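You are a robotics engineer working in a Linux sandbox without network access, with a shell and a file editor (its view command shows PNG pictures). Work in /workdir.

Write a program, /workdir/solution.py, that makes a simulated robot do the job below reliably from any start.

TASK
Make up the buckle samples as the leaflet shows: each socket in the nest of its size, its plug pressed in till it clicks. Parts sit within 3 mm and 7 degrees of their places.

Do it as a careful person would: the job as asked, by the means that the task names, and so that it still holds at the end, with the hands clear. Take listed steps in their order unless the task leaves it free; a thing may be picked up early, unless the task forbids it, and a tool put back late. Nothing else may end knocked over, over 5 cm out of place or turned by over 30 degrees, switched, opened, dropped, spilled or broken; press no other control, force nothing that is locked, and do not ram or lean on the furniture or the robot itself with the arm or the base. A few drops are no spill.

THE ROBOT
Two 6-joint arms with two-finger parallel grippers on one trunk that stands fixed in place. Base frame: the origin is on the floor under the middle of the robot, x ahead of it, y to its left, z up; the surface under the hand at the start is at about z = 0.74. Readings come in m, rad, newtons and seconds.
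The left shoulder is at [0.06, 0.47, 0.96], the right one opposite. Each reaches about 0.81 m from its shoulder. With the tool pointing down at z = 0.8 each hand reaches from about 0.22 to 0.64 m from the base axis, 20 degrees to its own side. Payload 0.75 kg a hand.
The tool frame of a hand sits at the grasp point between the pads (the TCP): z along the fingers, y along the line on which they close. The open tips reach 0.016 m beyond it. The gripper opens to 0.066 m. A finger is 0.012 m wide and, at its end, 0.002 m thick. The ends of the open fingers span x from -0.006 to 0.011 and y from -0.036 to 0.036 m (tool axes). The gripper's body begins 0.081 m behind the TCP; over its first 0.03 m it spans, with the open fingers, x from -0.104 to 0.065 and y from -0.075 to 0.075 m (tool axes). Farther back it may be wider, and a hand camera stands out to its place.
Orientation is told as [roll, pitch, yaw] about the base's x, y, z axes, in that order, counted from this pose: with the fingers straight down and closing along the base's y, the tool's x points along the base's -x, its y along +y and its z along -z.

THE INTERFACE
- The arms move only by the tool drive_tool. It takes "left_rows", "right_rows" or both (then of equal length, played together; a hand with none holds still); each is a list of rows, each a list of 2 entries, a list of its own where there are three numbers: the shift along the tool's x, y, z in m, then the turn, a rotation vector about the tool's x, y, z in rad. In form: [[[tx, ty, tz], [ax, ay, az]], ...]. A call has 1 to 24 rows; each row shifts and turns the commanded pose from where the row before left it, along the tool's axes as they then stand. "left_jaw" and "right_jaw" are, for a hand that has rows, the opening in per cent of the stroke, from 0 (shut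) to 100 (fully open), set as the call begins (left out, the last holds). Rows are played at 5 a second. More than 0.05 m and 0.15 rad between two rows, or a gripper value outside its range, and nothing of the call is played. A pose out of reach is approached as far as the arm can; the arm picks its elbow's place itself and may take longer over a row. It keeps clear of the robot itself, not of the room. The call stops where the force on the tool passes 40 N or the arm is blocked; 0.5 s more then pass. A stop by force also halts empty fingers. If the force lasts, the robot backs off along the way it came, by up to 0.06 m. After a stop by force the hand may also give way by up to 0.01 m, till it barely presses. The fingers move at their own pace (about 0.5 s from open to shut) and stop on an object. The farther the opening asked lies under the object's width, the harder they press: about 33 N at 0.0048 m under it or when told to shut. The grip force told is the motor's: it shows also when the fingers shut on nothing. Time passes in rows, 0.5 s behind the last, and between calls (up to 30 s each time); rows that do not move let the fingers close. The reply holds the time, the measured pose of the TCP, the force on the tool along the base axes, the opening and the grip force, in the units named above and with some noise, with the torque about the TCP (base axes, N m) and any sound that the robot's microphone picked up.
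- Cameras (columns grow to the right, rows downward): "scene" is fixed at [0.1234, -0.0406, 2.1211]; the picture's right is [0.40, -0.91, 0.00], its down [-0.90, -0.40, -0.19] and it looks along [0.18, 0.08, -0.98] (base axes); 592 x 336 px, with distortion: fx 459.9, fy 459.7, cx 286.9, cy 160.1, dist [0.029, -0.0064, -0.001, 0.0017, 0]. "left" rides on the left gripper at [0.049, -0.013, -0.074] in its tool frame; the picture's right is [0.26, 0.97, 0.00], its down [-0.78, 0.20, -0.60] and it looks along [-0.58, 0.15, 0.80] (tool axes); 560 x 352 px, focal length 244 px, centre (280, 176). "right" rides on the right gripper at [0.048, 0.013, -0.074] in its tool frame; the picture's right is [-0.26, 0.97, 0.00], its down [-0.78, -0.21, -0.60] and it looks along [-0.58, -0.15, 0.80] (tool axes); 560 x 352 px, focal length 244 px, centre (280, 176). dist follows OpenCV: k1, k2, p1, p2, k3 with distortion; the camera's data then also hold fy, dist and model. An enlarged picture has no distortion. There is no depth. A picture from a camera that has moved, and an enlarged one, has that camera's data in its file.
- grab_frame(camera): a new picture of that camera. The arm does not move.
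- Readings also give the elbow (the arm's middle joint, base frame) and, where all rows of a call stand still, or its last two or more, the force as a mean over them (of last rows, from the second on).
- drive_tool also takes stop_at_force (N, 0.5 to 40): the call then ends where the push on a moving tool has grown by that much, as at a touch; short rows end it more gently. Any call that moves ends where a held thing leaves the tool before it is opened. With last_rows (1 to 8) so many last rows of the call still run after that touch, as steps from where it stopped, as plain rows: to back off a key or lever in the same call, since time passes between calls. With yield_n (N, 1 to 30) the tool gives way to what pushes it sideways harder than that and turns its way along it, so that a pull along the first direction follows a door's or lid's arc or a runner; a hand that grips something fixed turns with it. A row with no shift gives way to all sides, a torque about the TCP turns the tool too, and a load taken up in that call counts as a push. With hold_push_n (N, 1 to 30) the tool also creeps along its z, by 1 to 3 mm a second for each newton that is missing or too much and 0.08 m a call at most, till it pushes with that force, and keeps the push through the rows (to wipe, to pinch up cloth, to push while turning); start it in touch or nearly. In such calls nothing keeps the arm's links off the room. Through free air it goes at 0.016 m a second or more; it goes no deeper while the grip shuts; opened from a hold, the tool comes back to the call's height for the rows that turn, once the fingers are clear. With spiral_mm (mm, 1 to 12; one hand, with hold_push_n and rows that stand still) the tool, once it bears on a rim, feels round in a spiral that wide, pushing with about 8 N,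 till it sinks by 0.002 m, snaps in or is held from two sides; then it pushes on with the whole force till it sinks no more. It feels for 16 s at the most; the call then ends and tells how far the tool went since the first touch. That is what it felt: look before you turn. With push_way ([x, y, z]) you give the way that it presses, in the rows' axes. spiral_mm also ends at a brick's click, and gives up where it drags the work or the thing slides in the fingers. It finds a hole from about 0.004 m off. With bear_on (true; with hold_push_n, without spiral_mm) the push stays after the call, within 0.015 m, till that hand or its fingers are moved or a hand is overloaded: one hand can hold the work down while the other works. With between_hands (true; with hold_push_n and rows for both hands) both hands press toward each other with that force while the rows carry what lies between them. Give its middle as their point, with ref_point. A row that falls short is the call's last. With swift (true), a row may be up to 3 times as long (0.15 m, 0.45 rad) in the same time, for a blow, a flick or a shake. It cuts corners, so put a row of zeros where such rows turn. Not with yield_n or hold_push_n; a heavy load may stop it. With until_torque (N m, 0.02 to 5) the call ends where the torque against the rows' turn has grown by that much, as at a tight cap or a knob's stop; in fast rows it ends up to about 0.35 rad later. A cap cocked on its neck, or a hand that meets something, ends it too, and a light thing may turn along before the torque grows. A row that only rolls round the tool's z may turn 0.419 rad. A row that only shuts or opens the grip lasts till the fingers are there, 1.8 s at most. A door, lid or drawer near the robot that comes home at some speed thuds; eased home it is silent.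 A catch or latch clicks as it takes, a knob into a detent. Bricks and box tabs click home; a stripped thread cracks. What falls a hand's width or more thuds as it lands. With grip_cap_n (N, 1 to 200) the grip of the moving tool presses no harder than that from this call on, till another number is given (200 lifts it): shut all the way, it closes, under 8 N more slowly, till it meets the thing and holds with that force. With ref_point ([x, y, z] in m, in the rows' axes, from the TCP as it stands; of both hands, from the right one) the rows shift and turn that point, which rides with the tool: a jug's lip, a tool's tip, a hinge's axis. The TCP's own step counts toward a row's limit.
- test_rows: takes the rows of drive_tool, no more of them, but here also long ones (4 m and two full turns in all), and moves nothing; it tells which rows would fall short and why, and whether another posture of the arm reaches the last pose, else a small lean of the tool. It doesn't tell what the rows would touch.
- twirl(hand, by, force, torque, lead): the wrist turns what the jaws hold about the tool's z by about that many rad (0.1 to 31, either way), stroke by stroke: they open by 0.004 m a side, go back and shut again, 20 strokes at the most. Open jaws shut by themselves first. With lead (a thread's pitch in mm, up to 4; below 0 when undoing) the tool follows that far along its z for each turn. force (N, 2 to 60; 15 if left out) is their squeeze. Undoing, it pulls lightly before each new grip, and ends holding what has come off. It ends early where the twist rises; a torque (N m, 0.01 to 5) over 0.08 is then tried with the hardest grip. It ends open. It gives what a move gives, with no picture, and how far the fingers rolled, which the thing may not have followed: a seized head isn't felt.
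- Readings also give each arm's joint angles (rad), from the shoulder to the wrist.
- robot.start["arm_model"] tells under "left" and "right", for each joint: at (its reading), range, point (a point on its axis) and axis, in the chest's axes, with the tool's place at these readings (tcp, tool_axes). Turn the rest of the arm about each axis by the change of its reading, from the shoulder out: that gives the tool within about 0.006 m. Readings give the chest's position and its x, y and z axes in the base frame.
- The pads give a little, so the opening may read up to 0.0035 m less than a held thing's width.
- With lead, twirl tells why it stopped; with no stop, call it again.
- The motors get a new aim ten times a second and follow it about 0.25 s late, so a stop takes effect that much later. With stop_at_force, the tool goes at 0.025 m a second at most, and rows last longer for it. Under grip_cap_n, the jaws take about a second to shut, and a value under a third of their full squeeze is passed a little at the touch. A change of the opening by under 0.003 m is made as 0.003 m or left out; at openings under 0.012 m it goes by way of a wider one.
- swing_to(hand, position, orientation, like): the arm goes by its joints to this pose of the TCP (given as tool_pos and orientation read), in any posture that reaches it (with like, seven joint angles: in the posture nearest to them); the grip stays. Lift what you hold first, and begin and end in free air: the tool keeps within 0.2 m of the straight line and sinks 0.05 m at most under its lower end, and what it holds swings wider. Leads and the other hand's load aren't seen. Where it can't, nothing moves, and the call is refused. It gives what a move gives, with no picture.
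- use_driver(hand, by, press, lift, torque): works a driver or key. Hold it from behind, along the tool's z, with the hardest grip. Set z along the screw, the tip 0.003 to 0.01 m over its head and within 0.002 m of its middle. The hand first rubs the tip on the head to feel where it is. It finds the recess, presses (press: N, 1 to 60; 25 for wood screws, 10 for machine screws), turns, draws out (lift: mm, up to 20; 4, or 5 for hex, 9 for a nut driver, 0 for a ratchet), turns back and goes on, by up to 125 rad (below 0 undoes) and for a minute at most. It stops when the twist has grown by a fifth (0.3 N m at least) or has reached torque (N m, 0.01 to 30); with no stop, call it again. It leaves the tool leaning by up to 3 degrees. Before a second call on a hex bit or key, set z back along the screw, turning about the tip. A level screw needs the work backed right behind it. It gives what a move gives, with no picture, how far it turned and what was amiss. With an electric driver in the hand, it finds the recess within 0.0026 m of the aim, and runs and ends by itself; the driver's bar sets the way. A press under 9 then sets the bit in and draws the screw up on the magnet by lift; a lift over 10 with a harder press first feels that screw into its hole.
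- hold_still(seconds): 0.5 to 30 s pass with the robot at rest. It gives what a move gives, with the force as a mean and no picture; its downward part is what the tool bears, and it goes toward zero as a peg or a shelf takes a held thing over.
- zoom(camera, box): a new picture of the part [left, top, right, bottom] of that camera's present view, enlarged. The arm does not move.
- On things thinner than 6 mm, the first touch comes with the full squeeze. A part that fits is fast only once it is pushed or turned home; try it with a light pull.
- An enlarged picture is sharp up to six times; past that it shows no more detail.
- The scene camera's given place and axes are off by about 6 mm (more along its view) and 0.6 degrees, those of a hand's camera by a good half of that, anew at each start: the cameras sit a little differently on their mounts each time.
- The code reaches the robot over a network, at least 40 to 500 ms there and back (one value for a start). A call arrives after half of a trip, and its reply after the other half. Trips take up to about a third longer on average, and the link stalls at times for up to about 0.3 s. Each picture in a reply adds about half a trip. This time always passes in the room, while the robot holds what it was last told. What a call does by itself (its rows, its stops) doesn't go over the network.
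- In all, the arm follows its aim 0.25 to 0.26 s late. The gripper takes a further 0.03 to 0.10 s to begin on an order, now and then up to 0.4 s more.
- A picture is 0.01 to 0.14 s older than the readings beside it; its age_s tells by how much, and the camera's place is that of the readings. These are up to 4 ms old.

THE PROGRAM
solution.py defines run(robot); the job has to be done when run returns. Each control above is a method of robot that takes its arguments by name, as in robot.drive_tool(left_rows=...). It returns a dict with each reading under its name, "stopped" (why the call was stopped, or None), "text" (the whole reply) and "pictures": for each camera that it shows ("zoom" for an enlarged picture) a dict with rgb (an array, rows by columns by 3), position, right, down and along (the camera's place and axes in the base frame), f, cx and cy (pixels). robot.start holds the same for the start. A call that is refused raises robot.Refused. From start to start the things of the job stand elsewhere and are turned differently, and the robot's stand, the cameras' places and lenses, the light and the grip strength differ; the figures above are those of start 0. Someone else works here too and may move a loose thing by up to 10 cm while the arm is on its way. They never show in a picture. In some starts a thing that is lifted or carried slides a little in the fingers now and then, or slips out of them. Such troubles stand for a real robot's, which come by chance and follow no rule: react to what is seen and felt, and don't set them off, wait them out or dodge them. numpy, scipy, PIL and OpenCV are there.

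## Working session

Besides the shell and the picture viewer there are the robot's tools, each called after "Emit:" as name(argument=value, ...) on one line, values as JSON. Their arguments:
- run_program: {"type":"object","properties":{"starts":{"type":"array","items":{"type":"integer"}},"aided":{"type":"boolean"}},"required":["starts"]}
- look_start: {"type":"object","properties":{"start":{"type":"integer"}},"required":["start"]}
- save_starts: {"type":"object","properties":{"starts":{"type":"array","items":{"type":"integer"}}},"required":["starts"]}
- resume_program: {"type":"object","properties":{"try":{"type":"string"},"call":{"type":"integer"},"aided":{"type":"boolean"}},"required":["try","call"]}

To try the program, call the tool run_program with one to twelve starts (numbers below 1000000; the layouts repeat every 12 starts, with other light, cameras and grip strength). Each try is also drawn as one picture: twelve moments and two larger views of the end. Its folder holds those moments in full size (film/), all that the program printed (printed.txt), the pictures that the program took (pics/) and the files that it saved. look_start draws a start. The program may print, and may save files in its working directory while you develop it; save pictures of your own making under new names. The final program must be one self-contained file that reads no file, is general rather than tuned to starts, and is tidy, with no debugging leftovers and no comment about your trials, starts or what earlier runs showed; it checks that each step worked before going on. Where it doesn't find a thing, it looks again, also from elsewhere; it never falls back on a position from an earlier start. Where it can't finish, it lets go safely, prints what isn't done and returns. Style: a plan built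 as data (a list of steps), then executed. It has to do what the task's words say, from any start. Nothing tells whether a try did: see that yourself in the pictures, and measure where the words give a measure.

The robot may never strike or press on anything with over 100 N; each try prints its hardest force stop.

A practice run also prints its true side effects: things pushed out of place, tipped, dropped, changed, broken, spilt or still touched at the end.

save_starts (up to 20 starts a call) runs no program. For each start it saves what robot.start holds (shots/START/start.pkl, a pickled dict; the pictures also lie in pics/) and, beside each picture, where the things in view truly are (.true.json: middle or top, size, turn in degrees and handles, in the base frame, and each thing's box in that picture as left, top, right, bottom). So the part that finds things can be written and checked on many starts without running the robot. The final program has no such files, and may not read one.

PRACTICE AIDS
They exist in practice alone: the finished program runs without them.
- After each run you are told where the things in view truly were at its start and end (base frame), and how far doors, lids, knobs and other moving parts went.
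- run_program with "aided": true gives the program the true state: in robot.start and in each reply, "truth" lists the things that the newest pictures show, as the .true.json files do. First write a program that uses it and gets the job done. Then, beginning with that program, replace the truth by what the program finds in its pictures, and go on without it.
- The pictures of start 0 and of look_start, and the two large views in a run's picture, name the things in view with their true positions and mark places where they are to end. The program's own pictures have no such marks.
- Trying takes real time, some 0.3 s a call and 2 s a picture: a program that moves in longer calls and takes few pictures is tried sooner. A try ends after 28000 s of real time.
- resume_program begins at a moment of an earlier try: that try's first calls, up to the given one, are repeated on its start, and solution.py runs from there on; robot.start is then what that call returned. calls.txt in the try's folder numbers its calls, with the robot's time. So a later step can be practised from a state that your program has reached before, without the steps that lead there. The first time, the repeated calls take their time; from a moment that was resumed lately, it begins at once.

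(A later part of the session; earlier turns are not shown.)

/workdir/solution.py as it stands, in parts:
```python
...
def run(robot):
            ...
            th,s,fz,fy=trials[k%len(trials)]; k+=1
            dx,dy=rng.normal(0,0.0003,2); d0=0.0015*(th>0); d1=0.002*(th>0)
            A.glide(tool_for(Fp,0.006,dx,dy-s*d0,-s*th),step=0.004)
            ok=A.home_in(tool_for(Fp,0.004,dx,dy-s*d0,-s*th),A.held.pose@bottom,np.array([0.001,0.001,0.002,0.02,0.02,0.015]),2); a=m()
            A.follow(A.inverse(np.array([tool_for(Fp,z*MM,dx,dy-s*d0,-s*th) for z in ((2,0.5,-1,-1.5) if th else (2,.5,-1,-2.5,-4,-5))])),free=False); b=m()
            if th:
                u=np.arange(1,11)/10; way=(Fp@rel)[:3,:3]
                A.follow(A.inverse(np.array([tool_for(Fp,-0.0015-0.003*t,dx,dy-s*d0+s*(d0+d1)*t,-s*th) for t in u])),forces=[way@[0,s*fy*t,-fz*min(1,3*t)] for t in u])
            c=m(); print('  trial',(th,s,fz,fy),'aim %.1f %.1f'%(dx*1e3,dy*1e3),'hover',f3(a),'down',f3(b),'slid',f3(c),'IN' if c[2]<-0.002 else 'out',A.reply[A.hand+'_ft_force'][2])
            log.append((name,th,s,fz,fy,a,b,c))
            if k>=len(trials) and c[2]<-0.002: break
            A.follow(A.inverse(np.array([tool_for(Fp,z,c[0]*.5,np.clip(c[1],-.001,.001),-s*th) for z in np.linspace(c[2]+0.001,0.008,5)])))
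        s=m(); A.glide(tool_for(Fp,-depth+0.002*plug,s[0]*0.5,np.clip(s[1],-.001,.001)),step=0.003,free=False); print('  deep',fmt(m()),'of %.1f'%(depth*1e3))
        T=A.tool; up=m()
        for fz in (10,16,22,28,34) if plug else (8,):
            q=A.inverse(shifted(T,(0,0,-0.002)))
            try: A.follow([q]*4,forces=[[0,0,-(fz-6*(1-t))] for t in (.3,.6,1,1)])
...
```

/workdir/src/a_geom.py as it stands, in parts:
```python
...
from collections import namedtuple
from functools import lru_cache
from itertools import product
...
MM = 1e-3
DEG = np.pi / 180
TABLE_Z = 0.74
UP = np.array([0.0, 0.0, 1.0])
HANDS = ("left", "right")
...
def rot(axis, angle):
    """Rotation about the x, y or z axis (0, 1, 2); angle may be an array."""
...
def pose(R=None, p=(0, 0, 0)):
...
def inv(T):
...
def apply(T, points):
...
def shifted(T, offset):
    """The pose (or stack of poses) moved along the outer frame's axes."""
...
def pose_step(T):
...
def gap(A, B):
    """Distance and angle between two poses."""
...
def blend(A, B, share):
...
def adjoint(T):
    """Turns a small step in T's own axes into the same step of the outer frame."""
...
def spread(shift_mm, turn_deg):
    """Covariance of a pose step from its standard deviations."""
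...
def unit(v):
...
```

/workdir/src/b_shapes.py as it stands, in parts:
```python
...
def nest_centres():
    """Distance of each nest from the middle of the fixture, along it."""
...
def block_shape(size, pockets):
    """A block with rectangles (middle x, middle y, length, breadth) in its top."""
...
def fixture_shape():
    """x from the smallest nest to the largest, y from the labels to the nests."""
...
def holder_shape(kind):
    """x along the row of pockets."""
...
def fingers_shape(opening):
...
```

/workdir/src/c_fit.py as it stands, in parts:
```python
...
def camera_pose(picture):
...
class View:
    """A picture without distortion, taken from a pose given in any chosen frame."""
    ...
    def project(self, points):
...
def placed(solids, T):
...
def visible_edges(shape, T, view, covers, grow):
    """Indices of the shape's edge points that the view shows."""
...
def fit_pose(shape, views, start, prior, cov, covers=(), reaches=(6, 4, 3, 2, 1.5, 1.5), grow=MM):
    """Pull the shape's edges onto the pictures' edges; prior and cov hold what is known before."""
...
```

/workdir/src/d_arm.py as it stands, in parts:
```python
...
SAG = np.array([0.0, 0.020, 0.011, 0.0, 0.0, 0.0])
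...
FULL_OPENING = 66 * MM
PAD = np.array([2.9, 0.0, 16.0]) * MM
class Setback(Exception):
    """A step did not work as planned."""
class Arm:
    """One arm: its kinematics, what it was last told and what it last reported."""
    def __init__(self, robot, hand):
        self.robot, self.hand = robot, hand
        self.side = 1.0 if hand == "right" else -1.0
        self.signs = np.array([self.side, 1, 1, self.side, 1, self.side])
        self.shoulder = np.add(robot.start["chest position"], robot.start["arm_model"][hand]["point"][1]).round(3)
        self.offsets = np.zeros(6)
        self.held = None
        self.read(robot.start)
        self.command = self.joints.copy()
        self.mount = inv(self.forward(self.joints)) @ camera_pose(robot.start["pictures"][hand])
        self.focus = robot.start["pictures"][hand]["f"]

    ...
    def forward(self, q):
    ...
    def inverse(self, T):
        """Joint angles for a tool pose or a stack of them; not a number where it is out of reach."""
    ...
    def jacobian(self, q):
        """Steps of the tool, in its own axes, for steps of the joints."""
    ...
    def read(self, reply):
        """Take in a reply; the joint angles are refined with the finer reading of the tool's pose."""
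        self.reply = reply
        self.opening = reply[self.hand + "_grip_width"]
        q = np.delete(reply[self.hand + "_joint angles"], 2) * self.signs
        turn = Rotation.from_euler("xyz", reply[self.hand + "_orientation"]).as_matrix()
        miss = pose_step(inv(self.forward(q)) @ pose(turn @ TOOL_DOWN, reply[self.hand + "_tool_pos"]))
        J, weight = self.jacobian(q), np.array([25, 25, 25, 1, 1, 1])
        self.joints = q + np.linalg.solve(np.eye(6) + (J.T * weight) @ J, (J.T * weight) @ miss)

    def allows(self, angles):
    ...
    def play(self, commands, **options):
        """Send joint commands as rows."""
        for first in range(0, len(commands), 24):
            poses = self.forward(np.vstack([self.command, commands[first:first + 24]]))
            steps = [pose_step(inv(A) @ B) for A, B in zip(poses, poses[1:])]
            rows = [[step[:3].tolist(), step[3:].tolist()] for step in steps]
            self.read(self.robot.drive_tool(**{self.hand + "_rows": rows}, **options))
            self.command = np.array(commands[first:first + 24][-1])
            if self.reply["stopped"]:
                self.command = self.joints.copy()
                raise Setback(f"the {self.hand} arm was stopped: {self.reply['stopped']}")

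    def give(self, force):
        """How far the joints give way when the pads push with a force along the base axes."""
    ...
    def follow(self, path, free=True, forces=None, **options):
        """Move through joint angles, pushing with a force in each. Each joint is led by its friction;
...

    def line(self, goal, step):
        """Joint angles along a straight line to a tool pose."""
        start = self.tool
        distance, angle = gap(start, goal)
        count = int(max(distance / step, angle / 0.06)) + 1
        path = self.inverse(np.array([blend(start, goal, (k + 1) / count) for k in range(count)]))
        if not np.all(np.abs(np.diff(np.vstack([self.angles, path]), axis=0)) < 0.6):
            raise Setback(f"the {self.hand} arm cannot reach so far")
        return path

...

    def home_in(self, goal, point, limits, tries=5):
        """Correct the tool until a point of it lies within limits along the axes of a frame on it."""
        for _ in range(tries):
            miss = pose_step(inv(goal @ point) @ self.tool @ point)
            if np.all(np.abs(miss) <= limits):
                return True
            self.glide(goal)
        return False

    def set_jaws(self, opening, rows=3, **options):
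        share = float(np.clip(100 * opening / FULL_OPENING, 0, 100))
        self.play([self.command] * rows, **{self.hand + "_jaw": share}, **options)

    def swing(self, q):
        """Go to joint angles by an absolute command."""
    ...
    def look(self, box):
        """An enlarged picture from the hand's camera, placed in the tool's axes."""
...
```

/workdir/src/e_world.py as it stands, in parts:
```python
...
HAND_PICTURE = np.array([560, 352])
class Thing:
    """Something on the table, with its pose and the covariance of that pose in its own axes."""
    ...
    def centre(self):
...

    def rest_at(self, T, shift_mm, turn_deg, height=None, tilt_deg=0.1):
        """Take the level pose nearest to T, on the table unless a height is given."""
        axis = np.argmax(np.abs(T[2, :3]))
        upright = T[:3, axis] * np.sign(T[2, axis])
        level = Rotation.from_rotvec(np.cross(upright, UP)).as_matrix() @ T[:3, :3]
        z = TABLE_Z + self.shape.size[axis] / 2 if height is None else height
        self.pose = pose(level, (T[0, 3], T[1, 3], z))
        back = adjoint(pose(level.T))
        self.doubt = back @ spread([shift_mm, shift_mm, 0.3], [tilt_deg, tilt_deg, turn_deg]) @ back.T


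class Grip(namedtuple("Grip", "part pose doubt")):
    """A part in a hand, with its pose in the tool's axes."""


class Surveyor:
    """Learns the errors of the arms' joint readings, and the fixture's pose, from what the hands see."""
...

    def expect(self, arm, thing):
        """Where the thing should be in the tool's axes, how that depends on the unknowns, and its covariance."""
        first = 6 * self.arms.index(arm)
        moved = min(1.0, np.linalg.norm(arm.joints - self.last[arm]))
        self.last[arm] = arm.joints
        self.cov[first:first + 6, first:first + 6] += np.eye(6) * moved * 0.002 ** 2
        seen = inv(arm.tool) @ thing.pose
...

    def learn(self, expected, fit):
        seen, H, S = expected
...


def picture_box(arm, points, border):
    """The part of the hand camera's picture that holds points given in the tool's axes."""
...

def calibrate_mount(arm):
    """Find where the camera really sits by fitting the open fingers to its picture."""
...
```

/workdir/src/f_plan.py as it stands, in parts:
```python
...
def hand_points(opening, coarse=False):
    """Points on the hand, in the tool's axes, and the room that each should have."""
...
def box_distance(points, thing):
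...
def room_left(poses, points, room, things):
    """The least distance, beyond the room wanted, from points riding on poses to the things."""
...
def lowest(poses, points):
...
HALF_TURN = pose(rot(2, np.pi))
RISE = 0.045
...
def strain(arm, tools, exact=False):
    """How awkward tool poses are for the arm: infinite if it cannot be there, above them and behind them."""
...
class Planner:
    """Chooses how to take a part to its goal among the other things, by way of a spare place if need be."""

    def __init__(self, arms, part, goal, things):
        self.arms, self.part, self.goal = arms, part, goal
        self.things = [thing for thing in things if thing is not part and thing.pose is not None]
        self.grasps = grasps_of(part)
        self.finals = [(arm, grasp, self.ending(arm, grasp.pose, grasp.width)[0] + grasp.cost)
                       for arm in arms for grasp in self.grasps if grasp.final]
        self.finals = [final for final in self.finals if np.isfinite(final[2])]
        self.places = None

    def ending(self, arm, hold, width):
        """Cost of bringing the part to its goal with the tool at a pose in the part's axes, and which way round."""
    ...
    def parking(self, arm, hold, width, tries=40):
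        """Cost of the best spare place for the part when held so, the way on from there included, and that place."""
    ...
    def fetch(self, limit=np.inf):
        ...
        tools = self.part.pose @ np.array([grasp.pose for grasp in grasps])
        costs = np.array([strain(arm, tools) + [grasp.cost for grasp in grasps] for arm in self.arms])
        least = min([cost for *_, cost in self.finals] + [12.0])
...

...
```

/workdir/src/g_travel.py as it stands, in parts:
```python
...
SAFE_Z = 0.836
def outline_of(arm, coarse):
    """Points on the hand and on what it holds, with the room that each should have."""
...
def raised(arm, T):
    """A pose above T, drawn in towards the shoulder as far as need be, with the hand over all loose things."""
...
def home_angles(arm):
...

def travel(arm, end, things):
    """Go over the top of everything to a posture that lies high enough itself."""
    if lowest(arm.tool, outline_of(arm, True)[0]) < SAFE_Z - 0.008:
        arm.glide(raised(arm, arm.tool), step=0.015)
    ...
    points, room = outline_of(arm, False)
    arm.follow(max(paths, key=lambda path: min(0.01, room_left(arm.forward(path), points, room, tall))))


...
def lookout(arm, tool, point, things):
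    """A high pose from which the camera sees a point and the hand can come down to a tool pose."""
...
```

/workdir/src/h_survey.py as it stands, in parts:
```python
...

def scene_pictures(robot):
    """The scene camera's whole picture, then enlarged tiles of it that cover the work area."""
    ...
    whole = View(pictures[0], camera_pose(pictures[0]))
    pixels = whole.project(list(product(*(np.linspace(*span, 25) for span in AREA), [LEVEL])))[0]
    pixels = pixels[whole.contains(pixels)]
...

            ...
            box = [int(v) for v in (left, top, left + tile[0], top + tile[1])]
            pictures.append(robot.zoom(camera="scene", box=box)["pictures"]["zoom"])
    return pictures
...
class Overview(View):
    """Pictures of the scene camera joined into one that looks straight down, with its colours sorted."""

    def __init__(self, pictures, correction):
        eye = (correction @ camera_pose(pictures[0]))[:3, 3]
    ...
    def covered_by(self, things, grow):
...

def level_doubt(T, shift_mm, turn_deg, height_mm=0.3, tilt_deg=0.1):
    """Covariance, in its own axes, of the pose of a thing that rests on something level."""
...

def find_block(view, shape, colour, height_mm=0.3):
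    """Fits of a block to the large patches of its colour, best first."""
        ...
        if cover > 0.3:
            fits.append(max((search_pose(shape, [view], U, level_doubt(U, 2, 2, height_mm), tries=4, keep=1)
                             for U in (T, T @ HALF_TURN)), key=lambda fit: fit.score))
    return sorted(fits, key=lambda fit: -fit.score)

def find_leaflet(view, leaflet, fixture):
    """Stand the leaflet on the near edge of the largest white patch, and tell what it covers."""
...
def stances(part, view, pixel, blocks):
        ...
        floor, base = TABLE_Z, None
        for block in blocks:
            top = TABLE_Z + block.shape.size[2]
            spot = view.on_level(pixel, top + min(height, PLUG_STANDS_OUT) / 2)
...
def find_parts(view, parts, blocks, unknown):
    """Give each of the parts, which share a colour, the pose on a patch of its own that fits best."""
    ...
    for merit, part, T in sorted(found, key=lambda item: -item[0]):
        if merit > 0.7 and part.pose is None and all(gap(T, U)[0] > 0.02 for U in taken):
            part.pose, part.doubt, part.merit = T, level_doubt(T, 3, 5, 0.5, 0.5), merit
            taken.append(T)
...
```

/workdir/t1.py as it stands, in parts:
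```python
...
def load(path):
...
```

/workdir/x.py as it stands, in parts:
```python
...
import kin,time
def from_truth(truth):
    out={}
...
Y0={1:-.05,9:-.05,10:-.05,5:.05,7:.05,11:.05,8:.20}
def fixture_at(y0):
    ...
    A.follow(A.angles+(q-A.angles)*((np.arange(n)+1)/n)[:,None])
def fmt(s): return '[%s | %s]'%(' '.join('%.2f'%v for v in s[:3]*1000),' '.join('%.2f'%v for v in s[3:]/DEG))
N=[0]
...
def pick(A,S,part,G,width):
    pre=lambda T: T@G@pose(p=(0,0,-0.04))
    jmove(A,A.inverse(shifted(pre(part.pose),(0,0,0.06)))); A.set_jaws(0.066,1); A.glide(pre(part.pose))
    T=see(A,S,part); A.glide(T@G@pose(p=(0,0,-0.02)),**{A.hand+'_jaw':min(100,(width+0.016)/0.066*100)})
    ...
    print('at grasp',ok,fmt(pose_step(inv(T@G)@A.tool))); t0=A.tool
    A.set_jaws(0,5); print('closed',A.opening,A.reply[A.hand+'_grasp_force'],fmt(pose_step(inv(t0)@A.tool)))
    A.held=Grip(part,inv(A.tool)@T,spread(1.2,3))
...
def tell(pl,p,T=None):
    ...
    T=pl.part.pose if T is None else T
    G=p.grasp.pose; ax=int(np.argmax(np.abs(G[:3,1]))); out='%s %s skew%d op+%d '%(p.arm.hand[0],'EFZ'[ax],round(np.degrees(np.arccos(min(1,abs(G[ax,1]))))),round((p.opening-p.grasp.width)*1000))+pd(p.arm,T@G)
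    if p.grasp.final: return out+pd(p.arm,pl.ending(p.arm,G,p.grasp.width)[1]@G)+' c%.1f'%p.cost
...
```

```bash
cd /workdir
python3 - <<'E'
p='src/d_arm.py'; s=open(p).read()
s=s.replace("""        self.held = None
        self.read(robot.start)""","""        self.held, self.clicked = None, False
        self.read(robot.start)""")
s=s.replace("""        self.reply = reply
""","""        self.reply = reply
        self.clicked |= any(sound in reply["text"].partition("heard")[2] for sound in ("snap", "click"))
""")
s=s.replace('''        """Send joint commands as rows."""
''','''        """Send joint commands as rows."""
        if not np.all(np.isfinite(commands)):
            raise Setback(f"the {self.hand} arm cannot reach so far")
''')
a=s.index("    def line(self"); b=s.index("    def home_in")
s=s[:a]+'''    def line(self, goals, step):
        """Joint angles along straight lines through tool poses."""
        poses = [self.tool]
        for goal in goals:
            distance, angle = gap(poses[-1], goal)
            count = int(max(distance / step, angle / 0.06)) + 1
            poses += [blend(poses[-1], goal, (k + 1) / count) for k in range(count)]
        path = self.inverse(np.array(poses[1:]))
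        if not np.all(np.abs(np.diff(np.vstack([self.angles, path]), axis=0)) < 0.6):
            raise Setback(f"the {self.hand} arm cannot reach so far")
        return path

    def glide(self, *goals, step=8 * MM, **options):
        self.follow(self.line(goals, step), **options)

'''+s[b:]
s=s.replace('''    def set_jaws(self, opening, rows=3, **options):
        share = float(np.clip(100 * opening / FULL_OPENING, 0, 100))
        self.play([self.command] * rows, **{self.hand + "_jaw": share}, **options)
''','''    def jaws(self, opening):
        """The option that sets the jaws as a move begins."""
        return {self.hand + "_jaw": float(np.clip(100 * opening / FULL_OPENING, 0, 100))}

    def set_jaws(self, opening, rows=3):
        self.play([self.command] * rows, **self.jaws(opening))

    def ease(self, force):
        """Take back a push, but for a small force."""
        rest = self.joints - SAG + self.give(force)
        self.play([self.command + share * (rest - self.command) for share in (0.25, 0.5, 0.75, 1)])
''')
open(p,'w').write(s)

p='src/e_world.py'; s=open(p).read()
a=s.index("    def rest_at("); b=s.index("class Grip")
s=s[:a]+'''    def box(self, frame):
        """The thing's bounding box as a solid in the axes of a frame."""
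        half = self.shape.size / 2
        return np.c_[np.vstack([np.eye(3), -np.eye(3)]), -np.r_[half, half]] @ inv(self.pose) @ frame


def doubt_about(T, frame, shift_mm, turn_deg):
    """Covariance of a pose in its own axes, when it may shift and turn so much about a frame."""
    back = adjoint(inv(T) @ frame)
    return back @ spread(shift_mm, turn_deg) @ back.T


def level_doubt(T, shift_mm, turn_deg, height_mm=0.3, tilt_deg=0.1):
    """Covariance of the pose of a thing that rests on something level."""
    return doubt_about(T, pose(p=T[:3, 3]), [shift_mm, shift_mm, height_mm], [tilt_deg, tilt_deg, turn_deg])


'''+s[b:]
s=s.replace('''class Grip(namedtuple("Grip", "part pose doubt")):
    """A part in a hand, with its pose in the tool's axes."""''','''class Grip(namedtuple("Grip", "part pose grasp")):
    """A part in a hand: its pose in the tool's axes, and the grasp that was meant."""''')
a=s.index("    def expect("); b=s.index("    def learn(")
s=s[:a]+'''    def leverage(self, arm, angles, thing):
        """Where the thing should be in the tool's axes, how that depends on the unknowns, and its covariance."""
        first = 6 * self.arms.index(arm)
        seen = inv(arm.forward(angles)) @ thing.pose
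        back = adjoint(inv(seen))
        H = np.zeros((6, 18))
        H[:, first:first + 6] = -back @ arm.jacobian(angles)
        own = thing.doubt
        if thing is self.fixture:
            H[:, 12:], own = np.eye(6), 0
        return seen, H, H @ self.cov @ H.T + back @ spread(0.7, 0.25) @ back.T + own

    def expect(self, arm, thing):
        """The same for the arm as it stands; its errors wander a little as it moves."""
        own = 6 * self.arms.index(arm) + np.arange(6)
        self.cov[own, own] += min(1.0, np.linalg.norm(arm.joints - self.last[arm])) * 0.002 ** 2
        self.last[arm] = arm.joints
        return self.leverage(arm, arm.angles, thing)

    def pin_fixture(self):
        """From here on everything is reckoned from the fixture as it now stands."""
        self.cov = self.cov - self.cov[:, 12:] @ np.linalg.solve(self.cov[12:, 12:], self.cov[12:])

'''+s[b:]
open(p,'w').write(s)

p='src/h_survey.py'; s=open(p).read()
a=s.index("def level_doubt("); b=s.index("def find_block(")
s=s[:a]+s[b:]
a=s.index("def scene_pictures("); b=s.index("    pixels = whole.project")
s=s[:a]+'''def tiled_pictures(robot, camera):
    """A camera's whole picture, then enlarged tiles of it that cover the work area."""
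    size = np.array(robot.start["pictures"][camera]["rgb"].shape[1::-1])
    pictures = [robot.zoom(camera=camera, box=[0, 0, *size.tolist()])["pictures"]["zoom"]]
    whole = View(pictures[0], camera_pose(pictures[0]))
'''+s[b:]
s=s.replace('robot.zoom(camera="scene", box=box)','robot.zoom(camera=camera, box=box)')
s=s.replace("Pictures of the scene camera joined","Pictures from one place joined")
s=s.replace("""            fits.append(max((search_pose(shape, [view], U, level_doubt(U, 2, 2, height_mm), tries=4, keep=1)
                             for U in (T, T @ HALF_TURN)), key=lambda fit: fit.score))
""","""            fit = max((search_pose(shape, [view], U, level_doubt(U, 2, 2, height_mm), tries=4, keep=1)
                       for U in (T, T @ HALF_TURN)), key=lambda fit: fit.score)
            fits.append(fit._replace(score=fit.score + cover))
""")
s=s.replace("if merit > 0.7 and","if merit > 0.85 and")
s=s.replace("part.pose, part.doubt, part.merit = T, level_doubt(T, 3, 5, 0.5, 0.5), merit","part.pose, part.doubt = T, level_doubt(T, 3, 5, 0.5, 0.2 if T[2, 3] < 0.77 else 1)")
s=s.replace("""        for block in blocks:
            top""","""        for block in blocks:
            top""")
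open(p,'w').write(s)

p='src/f_plan.py'; s=open(p).read()
s=s.replace('''    def __init__(self, arms, part, goal, things):
        self.arms, self.part, self.goal = arms, part, goal
''','''    def __init__(self, arms, part, goal, things, failed=()):
        self.arms, self.part, self.goal, self.failed = arms, part, goal, failed
''')
s=s.replace('''[0] + grasp.cost)
                       for arm in arms for grasp in self.grasps if grasp.final]
        self.finals = [final for final in self.finals if np.isfinite(final[2])]
        self.places = None
''','''[0] + self.price(arm, grasp))
                       for arm in arms for grasp in self.grasps if grasp.final]
        self.finals = [final for final in self.finals if np.isfinite(final[2])]
        self.places = None

    def price(self, arm, grasp):
        """A grasp costs more for each like it that has failed."""
        axes = np.abs(grasp.pose[:3, 1:3])
        return grasp.cost + sum(np.exp(-np.sum((axes - np.abs(old.grasp.pose[:3, 1:3])) ** 2) / 0.1)
                                for old in self.failed if old.arm is arm)
''')
s=s.replace("costs = np.array([strain(arm, tools) + [grasp.cost for grasp in grasps] for arm in self.arms])","costs = np.array([strain(arm, tools) + [self.price(arm, grasp) for grasp in grasps] for arm in self.arms])")
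open(p,'w').write(s)
E
cat > src/i_job.py <<'E'


# ------------------------------------------------------------------ the job

SEEN_WELL = 0.5
PAD_FRAME = pose(p=PAD)
NEAR_PADS = np.array([1.2 * MM] * 3 + [0.02] * 3)
NEAR_MOUTH = np.array([1.0 * MM, 1.0 * MM, 2.0 * MM, 0.02, 0.02, 0.015])
AHEAD_OF_PADS = [100, 0, 440, 214]
SLANT = 5 * DEG
AIMS = MM * np.array([(0, 0), (0, 0), (0, 1), (0, -1), (1.2, 0), (-1.2, 0), (0, 2), (0, -2), (1, 1), (-1, -1)])


def back_from(T, distance):
    return T @ pose(p=(0, 0, -distance))


def postures_facing(arm, point, heights, count=600):
    """Easy postures, drawn at random, in which the hand is within heights and its camera sees a point."""
    rng = np.random.default_rng(1)
    bearing = np.arctan2(*(point - arm.shoulder)[1::-1])
    q = rng.uniform((bearing - 0.3, -0.2, 0.7, -0.9, 0.5, -2.2), (bearing + 0.3, 1.0, 2.0, 0.9, 1.7, 2.2), (30 * count, 6))
    tools = arm.forward(q)
    low = lowest(tools, hand_points(FULL_OPENING, coarse=True)[0])
    sight = unit(point - (tools @ arm.mount)[:, :3, 3])
    ahead = np.sum(sight * (tools @ arm.mount @ pose(rot(0, 0.25)))[:, :3, 2], axis=1)
    return q[(low > heights[0]) & (low < heights[1]) & (ahead > 0.95) & (sight[:, 2] < -0.6) & (tools[:, 0, 3] < 0.6)][:count]


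class Bench:
    """The two arms, the things on the table and the ways of handling them."""

    def __init__(self, robot):
        self.robot = robot
        self.arms = [Arm(robot, hand) for hand in HANDS]
        self.fixture = Thing("fixture", fixture_shape())
        self.leaflet = Thing("leaflet", block_shape((40, 460, 320), []))
        self.holders = [Thing(kind + " holder", holder_shape(kind)) for kind in ("socket", "plug")]
        self.parts = {f"{colour} {kind}": Thing(f"{colour} {kind}", shape(colour)) for colour in WEBBING
                      for kind, shape in (("socket", socket_shape), ("plug", plug_shape))}
        self.seated = set()
        self.failed = {part: [] for part in self.parts.values()}
        self.correction = np.eye(4)
        self.surveyor = None

    @property
    def things(self):
        everything = [self.fixture, self.leaflet, *self.holders, *self.parts.values()]
        return [thing for thing in everything if thing.pose is not None]

    def goal(self, part):
        """The pose in which a part belongs."""
        floor = (FIXTURE_SIZE[2] / 2 - NEST_DEPTH) * MM
        rise = part.shape.size[2] / 2
        if part.kind == "plug":
            rise = self.socket_of(part).shape.size[2] + HEAD * MM - rise
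        return self.fixture.pose @ pose(p=(nest_centres()[part.colour] * MM, NEST_LINE * MM, floor + rise))

    def socket_of(self, part):
        return self.parts[part.colour + " socket"]

    def planner(self, part):
        return Planner(self.arms, part, self.goal(part), self.things, self.failed[part])

    # -- looking from above

    def park(self):
        """Take both hands out of the way and out of the scene camera's view."""
        for arm in self.arms:
            if np.abs(arm.joints - home_angles(arm)).max() > 0.1:
                travel(arm, home_angles(arm) + arm.offsets, self.things)
                with suppress(self.robot.Refused):
                    arm.swing(home_angles(arm))

    def take_stock(self, view):
        """Find in a view from above whatever has no pose yet."""
        for holder in self.holders:
            fits = find_block(view, holder.shape, "wood") if holder.pose is None else []
            if fits and fits[0].score > 1.1:
                holder.pose = fits[0].pose
        blocks = [block for block in [self.fixture, *self.holders] if block.pose is not None]
        known = [part for part in self.parts.values() if part.pose is not None]
        unknown = find_leaflet(view, self.leaflet, self.fixture) | view.covered_by(known, 2)
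        for colour in WEBBING:
            sought = [part for part in self.parts.values() if part.colour == colour and part.pose is None]
            if sought:
                find_parts(view, sought, blocks, unknown | (colour == "white") & view.covered_by([self.fixture], 1))

    def survey(self):
        """Look afresh where the loose things are."""
        self.park()
        for thing in {*self.holders, *self.parts.values()} - self.seated:
            thing.pose = None
        self.take_stock(Overview(tiled_pictures(self.robot, "scene"), self.correction))

    # -- looking from the hands

    def covers(self, arm, target):
        """Solids, in the tool's axes, that may hide a thing from the hand's camera."""
        solids = fingers_shape(arm.opening / MM).solids
        if arm.held and arm.held.part is not target:
            solids = solids + placed(arm.held.part.shape.solids, arm.held.pose)
        if target.pose is not None:
            solids = solids + [thing.box(arm.tool) for thing in self.things if thing not in (target, self.leaflet)
                               and box_distance(thing.centre, target) < 0.06 + thing.shape.size.max() / 2
                               and (target is not self.fixture or thing.kind != "holder")]
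        return solids

    def see(self, arm, thing, box=None, learn=True):
        """The pose of a thing as the hand's camera shows it, or None if it is not there."""
        expected = seen, _, doubt = self.surveyor.expect(arm, thing)
        border = 0.008 + 3 * np.sqrt(np.diag(doubt)[:3].max())
        view = arm.look(picture_box(arm, apply(seen, thing.shape.corners), border) if box is None else box)
        fit = search_pose(thing.shape, [view], seen, doubt, self.covers(arm, thing))
        if fit.score < (0.8 if thing is self.fixture else 1) * SEEN_WELL or fit.count < 50:
            return None
        if learn:
            self.surveyor.learn(expected, fit)
        return arm.tool @ fit.pose

    def see_held(self, arm, fresh=False):
        """Find how the part sits in the fingers. Unless freshly taken it is thought to have moved
        only where that fits the picture clearly better."""
        part, T, grasp = arm.held
        view = arm.look(picture_box(arm, apply(T, part.shape.corners), 0.012))
        covers = self.covers(arm, part)
        fit = search_pose(part.shape, [view], T, doubt_about(T, PAD_FRAME, (1.2, 0.4, 1.2), (1.5, 3, 1.5)), covers) \
            if fresh else fit_pose(part.shape, [view], T, T, doubt_about(T, PAD_FRAME, 0.4, (0.5, 1.5, 0.5)), covers)
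        if fit.score < 0.68:
            wide = search_pose(part.shape, [view], T, doubt_about(T, PAD_FRAME, (4, 0.6, 4), (4, 12, 4)), covers, 48)
            fit = wide if wide.score > fit.score + 0.08 else fit
        if fit.score < 0.3:
            raise Setback(f"the {part.name} is not in the hand as it should be")
        arm.held = Grip(part, fit.pose, grasp)

    def see_mouth(self, arm, part):
        """The pose in which the held part belongs, from where its nest or its socket is now seen."""
        fixture = self.see(arm, self.fixture, AHEAD_OF_PADS)
        goal = self.goal(part) if fixture is None else fixture @ inv(self.fixture.pose) @ self.goal(part)
        if part.kind == "socket":
            return goal
        socket = self.socket_of(part)
        upright = goal @ inv(self.goal(part)) @ self.goal(socket)
        T = inv(arm.tool) @ upright @ inv(self.goal(socket)) @ socket.pose
        view = arm.look(picture_box(arm, apply(T, socket.shape.corners), 0.008))
        fit = search_pose(socket.shape, [view], T, nested_doubt(socket), self.covers(arm, socket))
        if fit.score > SEEN_WELL and fit.count > 50:
            T = fit.pose
        mouth = apply(arm.tool @ T, socket.shape.size * (0, 0, 0.5))
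        return shifted(goal, mouth - apply(upright, socket.shape.size * (0, 0, 0.5)))

    # -- handling

    def reach_for(self, part, pick):
        """Bring the open hand over a part and find it from there."""
        arm = pick.arm
        for other in self.arms:
            if other is not arm:
                travel_home = np.abs(other.joints - home_angles(other)).max() > 0.1
                if travel_home:
                    self.park()
        high = lookout(arm, back_from(part.pose @ pick.grasp.pose, 0.04), part.centre, self.things)
        travel(arm, arm.inverse(high), self.things, **arm.jaws(FULL_OPENING))
        self.locate(arm, part)

    def locate(self, arm, part):
        T = self.see(arm, part)
        if T is None:
            raise Setback(f"the {part.name} is no longer where it was")
        part.pose, part.doubt = T, level_doubt(T, 1, 1, 0.5, 0.5)

    def take(self, part, pick):
        """Grip a part, lift it and see how it sits."""
        arm, grasp = pick.arm, pick.grasp
        self.failed[part].append(pick)
        self.reach_for(part, pick)
        arm.glide(*(back_from(part.pose @ grasp.pose, back) for back in (0.04, 0.022)), step=0.01, **arm.jaws(pick.opening))
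        self.locate(arm, part)
        tool = part.pose @ grasp.pose
        for back in (0.012, 0):
            arm.glide(back_from(tool, back), step=4 * MM)
            arm.home_in(back_from(tool, back), PAD_FRAME, NEAR_PADS, 3)
        if gap(tool, arm.tool)[0] > 4 * MM:
            raise Setback(f"the {arm.hand} hand did not get round the {part.name}")
        hold = inv(arm.tool) @ part.pose
        arm.set_jaws(0, 5)
        if not -4 * MM < arm.opening - part.shape.size[np.argmax(np.abs(hold[1, :3]))] < 12 * MM:
            raise Setback(f"the {arm.hand} hand missed the {part.name}")
        hold[1, 3] -= apply(hold, apply(grasp.pose, PAD))[1]
        arm.held, part.pose = Grip(part, hold, grasp), None
        arm.glide(shifted(arm.tool, RISE * UP), step=5 * MM)
        self.see_held(arm, fresh=True)

    def carry(self, arm, tool):
        """Take what the hand holds over the other things and down to a tool pose."""
        travel(arm, arm.inverse(raised(arm, tool)), self.things)
        arm.glide(tool, step=0.01)
        if arm.opening < 3 * MM:
            raise Setback(f"the {arm.held.part.name} slipped out")

    def let_go(self, arm, room):
        arm.held = None
        arm.set_jaws(arm.opening + room)
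        arm.glide(back_from(arm.tool, 0.035), step=6 * MM)

    def set_down(self, arm):
        """Put the held part on a free bit of the table from which it can go on."""
        part, _, grasp = arm.held
        place = self.planner(part).parking(arm, grasp.pose, grasp.width)[1]
        if place is None:
            raise Setback(f"there is no place for the {part.name}")

        def lowered(height):
            tool = place @ inv(arm.held.pose)
            if not arm.allows(arm.inverse(np.array([tool, shifted(tool, RISE * UP)]))).all():
                tool = place @ grasp.pose
            return shifted(tool, UP * (TABLE_Z + height - lowest(tool, outline_of(arm, False)[0])))

        self.carry(arm, lowered(0.02))
        with suppress(Setback):
            self.see_held(arm)
        arm.glide(lowered(0.006), step=4 * MM)
        arm.glide(lowered(-2.5 * MM), step=2 * MM, free=False)
        self.let_go(arm, 14 * MM)

    def insert(self, arm):
        """Feed the held part into its nest or socket and push it home. It goes in on a slant,
        sliding over the rim until its lower edge meets the far wall."""
        part, hold, grasp = arm.held
        cost, goal = self.planner(part).ending(arm, grasp.pose, grasp.width)
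        depth = part.shape.size[2] - HEAD * MM if part.kind == "plug" else NEST_DEPTH * MM
        foot = pose(p=part.shape.size * (0, 0, -0.5))
        to_mouth = inv(self.goal(part)) @ goal @ foot @ pose(p=(0, 0, depth))
        mouth = self.goal(part) @ to_mouth

        def tool(x, y, z, slant):
            return mouth @ pose(rot(0, slant), (x, y, z)) @ inv(arm.held.pose @ foot)

        def miss():
            return (inv(mouth) @ arm.tool @ arm.held.pose @ foot)[:3, 3]

        side = min((-1, 1), key=lambda way: slant_cost(arm, tool(0, 0, 0, -way * SLANT), tool(0, 0, -depth, -way * SLANT / 2), self.things))
        slant = -side * SLANT
        self.carry(arm, tool(0, 0, 0.02, slant))
        self.see_held(arm)
        mouth = self.see_mouth(arm, part) @ to_mouth
        arm.clicked = False
        for x, y in AIMS:
            y0 = y - side * 1.5 * MM
            arm.glide(tool(x, y0, 7 * MM, slant), step=4 * MM)
            self.see_held(arm)
            mouth = self.see_mouth(arm, part) @ to_mouth
            arm.home_in(tool(x, y0, 4 * MM, slant), arm.held.pose @ foot, NEAR_MOUTH, 3)
            slide = np.r_[np.zeros(4), np.arange(1, 11) / 10, np.ones(4)]
            heights = np.r_[2, 0.5, -1, -1.5, np.linspace(-1.8, -4.5, 10), -5.5, -6.5, -7.5, -8.5] * MM
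            arm.follow(arm.inverse(np.array([tool(x, y0 + side * 3.5 * MM * share, z, slant) for share, z in zip(slide, heights)])),
                       forces=[mouth[:3, :3] @ (0, 2 * side * share, -3 * min(1, 3 * share)) for share in slide])
            x, y, z = miss()
            if z < -4 * MM and max(abs(x), abs(y)) < 4.5 * MM:
                break
            arm.glide(tool(x, y, 7 * MM, slant), step=3 * MM)
        else:
            raise Setback(f"the {part.name} did not go in")
        y /= 2
        arm.follow(arm.line([tool(x, y, z - 2 * MM, 0), tool(x, y, min(z - 3 * MM, -depth), 0)], 2.5 * MM), forces=-4 * UP)
        for force in (10,) if part.kind == "socket" else range(10, 36, 5):
            if arm.clicked:
                break
            aim = arm.inverse(tool(x, y, miss()[2] - 2 * MM, 0))
            arm.follow([aim] * 4, forces=np.outer(force - np.array([4, 2, 0, 0]), -UP))
        home = arm.clicked if part.kind == "plug" else miss()[2] < 4.5 * MM - depth
        arm.ease(-2 * UP)
        if not home:
            raise Setback(f"the {part.name} did not go home")
        self.let_go(arm, 8 * MM)
        self.confirm(arm, part, goal)

    def confirm(self, arm, part, goal):
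        """See that a part which was let go stands where it belongs."""
        part.pose, part.doubt = goal, nested_doubt(part, self.socket_of(part))
        self.see(arm, self.fixture, AHEAD_OF_PADS)
        T = self.see(arm, part, learn=False)
        if T is None or gap(T, goal)[0] > 4.5 * MM:
            raise Setback(f"the {part.name} is not in its place")
        lean = np.clip(pose_step(inv(goal) @ T)[3], -0.06, 0.06) if part.kind == "socket" else 0
        pivot = pose(p=(0, 0, NEST_DEPTH * MM / 2 - part.shape.size[2] / 2))
        part.pose = goal @ pivot @ pose(rot(0, lean)) @ inv(pivot)
        self.seated.add(part)

    def recover(self):
        """After a setback: put down what is still held, and clear the hands."""
        for arm in self.arms:
            if arm.held and arm.opening > 3 * MM:
                with suppress(Setback, self.robot.Refused):
                    arm.glide(shifted(arm.tool, RISE * UP), step=5 * MM)
                    self.set_down(arm)
            if np.abs(arm.joints - home_angles(arm)).max() > 0.1:
                with suppress(Setback, self.robot.Refused):
                    self.let_go(arm, 8 * MM)

    # -- the steps of the plan

    def find_fixture(self):
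        for arm in self.arms:
            with suppress(self.robot.Refused):
                arm.swing(home_angles(arm))
        self.park()
        pictures = tiled_pictures(self.robot, "scene")
        fits = find_block(Overview(pictures, np.eye(4)), self.fixture.shape, "white", 10)
        if not fits or fits[0].score < 0.9:
            raise Setback("the fixture is not in view")
        shown = fits[0].pose
        self.fixture.pose = shifted(shown, UP * (TABLE_Z + self.fixture.shape.size[2] / 2 - shown[2, 3]))
        self.fixture.doubt = level_doubt(shown, 11, 0.7, 0.3, 0.1)
        self.correction = self.fixture.pose @ inv(shown)
        self.take_stock(Overview(pictures, self.correction))
        self.surveyor = Surveyor(self.arms, self.fixture)

    def calibrate(self):
        """Let each hand see the fixture from several postures, to learn the errors of its joint readings."""
        before = self.fixture.pose
        for arm in self.arms:
            ends = apply(self.fixture.pose, [(-0.08, 0, 0), (0, 0, 0), (0.08, 0, 0)])
            point = min(ends, key=lambda end: np.linalg.norm(end - arm.shoulder))
            postures = list(postures_facing(arm, point, (SAFE_Z + 0.005, SAFE_Z + 0.05), 80))
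            seen = 0
            while seen < 3:
                if not postures:
                    raise Setback(f"the {arm.hand} hand cannot find the fixture")
                gains = [np.linalg.slogdet(self.surveyor.leverage(arm, q, self.fixture)[2])[1] for q in postures]
                travel(arm, postures.pop(int(np.argmax(gains))), self.things, **arm.jaws(FULL_OPENING))
                if not seen:
                    calibrate_mount(arm)
                seen += self.see(arm, self.fixture, [0, 0, *HAND_PICTURE]) is not None
            self.park()
        self.surveyor.pin_fixture()
        self.correction = self.fixture.pose @ inv(before) @ self.correction

    def seat(self, name):
        """Bring a part to its place, by way of other grasps if one will not do."""
        part = self.parts[name]
        for _ in range(4):
            self.survey()
            if part.pose is None:
                raise Setback(f"the {name} is not in view")
            pick = self.planner(part).pick()
            if not pick.arm:
                raise Setback(f"the {name} cannot be gripped")
            self.take(part, pick)
            self.failed[part].pop()
            if pick.grasp.final:
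                self.failed[part].append(pick)
                return self.insert(pick.arm)
            self.set_down(pick.arm)
        raise Setback(f"the {name} did not come into the right grasp")


def nested_doubt(part, socket=None):
    """Covariance of a part in its nest, where it can lean a little."""
    below = part.shape.size[2] / 2 if part.kind == "socket" else socket.shape.size[2] + HEAD * MM - part.shape.size[2] / 2
    return doubt_about(np.eye(4), pose(p=(0, 0, NEST_DEPTH * MM / 2 - below)), 0.5, (2.5, 0.6, 0.6))


def slant_cost(arm, upper, lower, things):
    """How awkward two tool poses are."""
    tools = np.array([upper, lower])
    left = room_left(tools, *hand_points(round(arm.opening, 3)), things)
    return min(50, strain(arm, tools, exact=True).sum()) + 2000 * max(0, 0.002 - left)


# ------------------------------------------------------------------ the plan

Step = namedtuple("Step", "action arguments words")
ATTEMPTS = 6


def make_plan():
    plan = [Step("find_fixture", (), "finding the fixture"), Step("calibrate", (), "calibrating the arms")]
    for colour in WEBBING:
        plan += [Step("seat", (colour + " socket",), f"the {colour} socket into the {WEBBING[colour]} mm nest"),
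                 Step("seat", (colour + " plug",), f"the {colour} plug into its socket")]
    return plan + [Step("park", (), "clearing the hands")]


def run(robot):
    bench, plan = Bench(robot), make_plan()
    while plan:
        for _ in range(ATTEMPTS):
            try:
                getattr(bench, plan[0].action)(*plan[0].arguments)
                break
            except (Setback, robot.Refused) as setback:
                print(f"Setback at {plan[0].words}: {setback}.")
                bench.recover()
        else:
            with suppress(Setback, robot.Refused):
                bench.park()
            print("Not done: " + "; ".join(step.words for step in plan) + ".")
            return
        print(f"Done: {plan.pop(0).words}.")
E
python3 - <<'E'
p='/workdir/src/g_travel.py'; s=open(p).read()
s=s.replace("def travel(arm, end, things):","def travel(arm, end, things, **options):")
s=s.replace("room_left(arm.forward(path), points, room, tall))))","room_left(arm.forward(path), points, room, tall))), **options)")
s=s.replace('''    if lowest(arm.tool, outline_of''','''    if not np.all(np.isfinite(end)):
        raise Setback(f"the {arm.hand} arm cannot reach so far")
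    if lowest(arm.tool, outline_of''')
open(p,'w').write(s)
p='/workdir/src/a_geom.py'; s=open(p).read()
s=s.replace("from functools","from contextlib import suppress\nfrom functools")
open(p,'w').write(s)
E
cat > tail.py <<'E'


# ==== DEV LOGGING (not part of the final program)
import pickle as _pk, time as _tm
_LOG=open('log.txt','w',buffering=1); _N=[0]; _C=[0]; _T0=_tm.time(); _B=[None]
def _fmt(s): return '[%s | %s]'%(' '.join('%.1f'%v for v in s[:3]*1000),' '.join('%.1f'%v for v in s[3:]/DEG))
def _log(*a): print('c%d'%_C[0],*a,file=_LOG)
def _overlay(view,items,covers=()):
    im=view.rgb.copy()
    for i,(shape,T) in enumerate(items):
        ids=visible_edges(shape,T,view,covers,MM)
        for p in view.project(apply(T,shape.points[ids]))[0]:
            cv2.circle(im,tuple(int(v) for v in np.round(p*8)),5,[(255,255,0),(255,0,255),(0,255,0),(0,255,255)][i%4],-1,cv2.LINE_8,3)
    return im
def _name(shape):
    b=_B[0]
    return next((t.name for t in [b.fixture,*b.parts.values()] if t.shape is shape),'fingers') if b else '?'
_depth=[0]
def _spy(fn,tag):
    def f(shape,views,*a,**k):
        _depth[0]+=1
        try: r=fn(shape,views,*a,**k)
        finally: _depth[0]-=1
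        if not _depth[0] and not isinstance(views[0],Overview):
            prior,cov,covers=(a[0],a[1],a[2] if len(a)>2 else ()) if tag=='search' else (a[1],a[2],a[3])
            _N[0]+=1; n=_name(shape); v=views[0]; who=sys._getframe(1).f_code.co_name
            cv2.imwrite('v%03d_%s.jpg'%(_N[0],n.replace(' ','_')),_overlay(v,[(shape,r.pose)],covers)[:,:,::-1],[cv2.IMWRITE_JPEG_QUALITY,92])
            _pk.dump(dict(png=cv2.imencode('.png',v.rgb)[1],f=v.f,centre=v.centre,T=v.T,name=n,prior=prior,cov=cov,covers=covers,fit=r.pose,who=who),open('v%03d.pkl'%_N[0],'wb'))
            _log('   v%d'%_N[0],who,tag,n,'%.2f'%r.score,r.count,_fmt(pose_step(inv(prior)@r.pose)))
        return r
    return f
import sys
search_pose=_spy(search_pose,'search'); fit_pose=_spy(fit_pose,'fit')
def _pd(arm,t):
    q=arm.inverse(t); return '[%d %s q %s]'%(round(np.degrees(np.arccos(np.clip(-t[2,2],-1,1)))),'lo' if t[2,0]<0 else 'hi',' '.join('%.2f'%v for v in q[1:]))
def _wrap(cls,name,before=None,after=None):
    fn=getattr(cls,name,None)
    if not fn: return
    def f(self,*a,**k):
        if before: before(self,*a,**k)
        t=_tm.process_time()
        try: r=fn(self,*a,**k)
        except Exception as e:
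            if cls is Bench: _log('!!',name,type(e).__name__,str(e)[:200])
            raise
        if after: after(self,r,_tm.process_time()-t,*a,**k)
        return r
    setattr(cls,name,f)
def _picked(pl,p,t):
    if not p.arm: return _log('PICK',pl.part.name,'none t%.1f'%t)
    G=p.grasp.pose; ax=int(np.argmax(np.abs(G[:3,1])))
    _log('PICK',pl.part.name,p.arm.hand,'EFZ'[ax],'skew%d op+%d'%(round(np.degrees(np.arccos(min(1,abs(G[ax,1]))))),round((p.opening-p.grasp.width)*1000)),_pd(p.arm,pl.part.pose@G),
         _pd(p.arm,pl.ending(p.arm,G,p.grasp.width)[1]@G) if p.grasp.final else 'fetch','c%.1f t%.1f'%(p.cost,t),'at',pl.part.centre.round(3),'up',int(np.argmax(np.abs(pl.part.pose[2,:3]))))
_wrap(Planner,'pick',after=_picked)
def _stock(b,r,t,view):
    _N[0]+=1; cv2.imwrite('v%03d_top.jpg'%_N[0],_overlay(view,[(x.shape,x.pose) for x in b.things])[:,:,::-1])
    _log('v%d stock t%.1f'%(_N[0],t),'missing',[x.name for x in [*b.holders,*b.parts.values()] if x.pose is None])
_wrap(Bench,'take_stock',after=_stock)
_wrap(Bench,'__init__',before=lambda b,*a:_B.__setitem__(0,b))
_wrap(Bench,'calibrate',after=lambda b,*a:_log('offsets',[(x.offsets*1000).round().tolist() for x in b.arms],b.fixture.centre.round(4)))
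for _n in ('take','set_down','insert','recover','let_go','seat','drag','press_home','seek','confirm','clear_way','inspect'):
    _wrap(Bench,_n,before=lambda b,*a,_n=_n,**k:_log('--',_n,*[x for x in a if isinstance(x,str)],'real %d cpu %d'%(_tm.time()-_T0,_tm.process_time())))
_wrap(Arm,'set_jaws',after=lambda a,r,t,o,*x:_log('  jaws %.1f -> %.1f, %.0f N'%(o*1e3,a.opening*1e3,a.reply[a.hand+'_grasp_force'])))
def _homed(a,r,t,goal,point,*x): _log('  home_in',r,_fmt(pose_step(inv(goal@point)@a.tool@point)))
_wrap(Arm,'home_in',after=_homed)
def _followed(a,r,t,path,**k):
    if k.get('forces') is not None:
        fr=sys._getframe(2); m=fr.f_locals.get('miss')
        _log('  forced',np.reshape(k['forces'],(-1,3))[-1].round(1),'miss',(m()*1e3).round(1) if callable(m) else a.tool[:3,3].round(4),'read',a.reply[a.hand+'_ft_force'],'CLICK' if a.clicked else '')
_wrap(Arm,'follow',after=_followed)
class _Robot:
    def __init__(s,r): s.r=r; s.start=r.start; s.Refused=r.Refused
    def __getattr__(s,n):
        def f(**k):
            _C[0]+=1; r=getattr(s.r,n)(**k)
            if 'heard' in r['text']: _log('  HEARD',r['text'].split('heard')[1][:60].replace('\n',' '))
            if r.get('stopped'): _log('  STOPPED',r['stopped'])
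            return r
        return f
_run=run
def run(robot):
    _run(_Robot(robot)); _log('END real %d cpu %d'%(_tm.time()-_T0,_tm.process_time()))
E
cat > mk.sh <<'E'
#!/bin/bash
# mk.sh -> dev solution (with logging); mk.sh final -> final solution
cd /workdir
if [ "$1" = final ]; then cat src/*.py > solution.py
else ( echo "import os; os.environ['OMP_NUM_THREADS']=os.environ['OPENBLAS_NUM_THREADS']='1'"; cat src/*.py tail.py $1 ) > solution.py; fi
python3 -m pyflakes solution.py 2>/dev/null | head; python3 -c "import ast;ast.parse(open('solution.py').read())"
E
chmod +x mk.sh; ./mk.sh
python3 - <<'E'
p='/workdir/x.py'; s=open(p).read()
s=s.replace("def from_truth(truth):","""def rest_at(self,T,shift_mm,turn_deg,height=None,tilt_deg=0.1):
    axis=np.argmax(np.abs(T[2,:3])); level=Rotation.from_rotvec(np.cross(T[:3,axis]*np.sign(T[2,axis]),UP)).as_matrix()@T[:3,:3]
    self.pose=pose(level,(T[0,3],T[1,3],TABLE_Z+self.shape.size[axis]/2 if height is None else height)); self.doubt=level_doubt(self.pose,shift_mm,turn_deg,0.3,tilt_deg)
Thing.rest_at=rest_at
def from_truth(truth):""")
open(p,'w').write(s)
E
cat > t7.py <<'E'
from x import *
import types
for st in (0,1,8):
    rb=types.SimpleNamespace(start=pickle.load(open(f'shots/{st}/start.pkl','rb'))); F=fixture_at(Y0.get(st,0))
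    for h in HANDS:
        arm=Arm(rb,h); ends = apply(F.pose, [(-0.08, 0, 0), (0, 0, 0), (0.08, 0, 0)]); point = min(ends, key=lambda end: np.linalg.norm(end - arm.shoulder))
        q=postures_facing(arm,point,(SAFE_Z+0.005,SAFE_Z+0.05),80); print(st,h,len(q),np.linalg.norm(arm.forward(q)[:,:3,3]-point,axis=1).round(2)[:12])
E
python3 t7.py
```

```text
0 left 9 [0.22 0.16 0.15 0.19 0.17 0.17 0.22 0.18 0.15]
0 right 8 [0.22 0.19 0.17 0.17 0.22 0.18 0.15 0.15]
1 left 8 [0.24 0.17 0.17 0.18 0.18 0.19 0.16 0.16]
1 right 8 [0.19 0.17 0.16 0.16 0.17 0.2  0.18 0.14]
8 left 15 [0.16 0.14 0.16 0.18 0.16 0.14 0.18 0.17 0.16 0.17 0.14 0.18]
8 right 7 [0.17 0.24 0.24 0.18 0.18 0.21 0.24]
```

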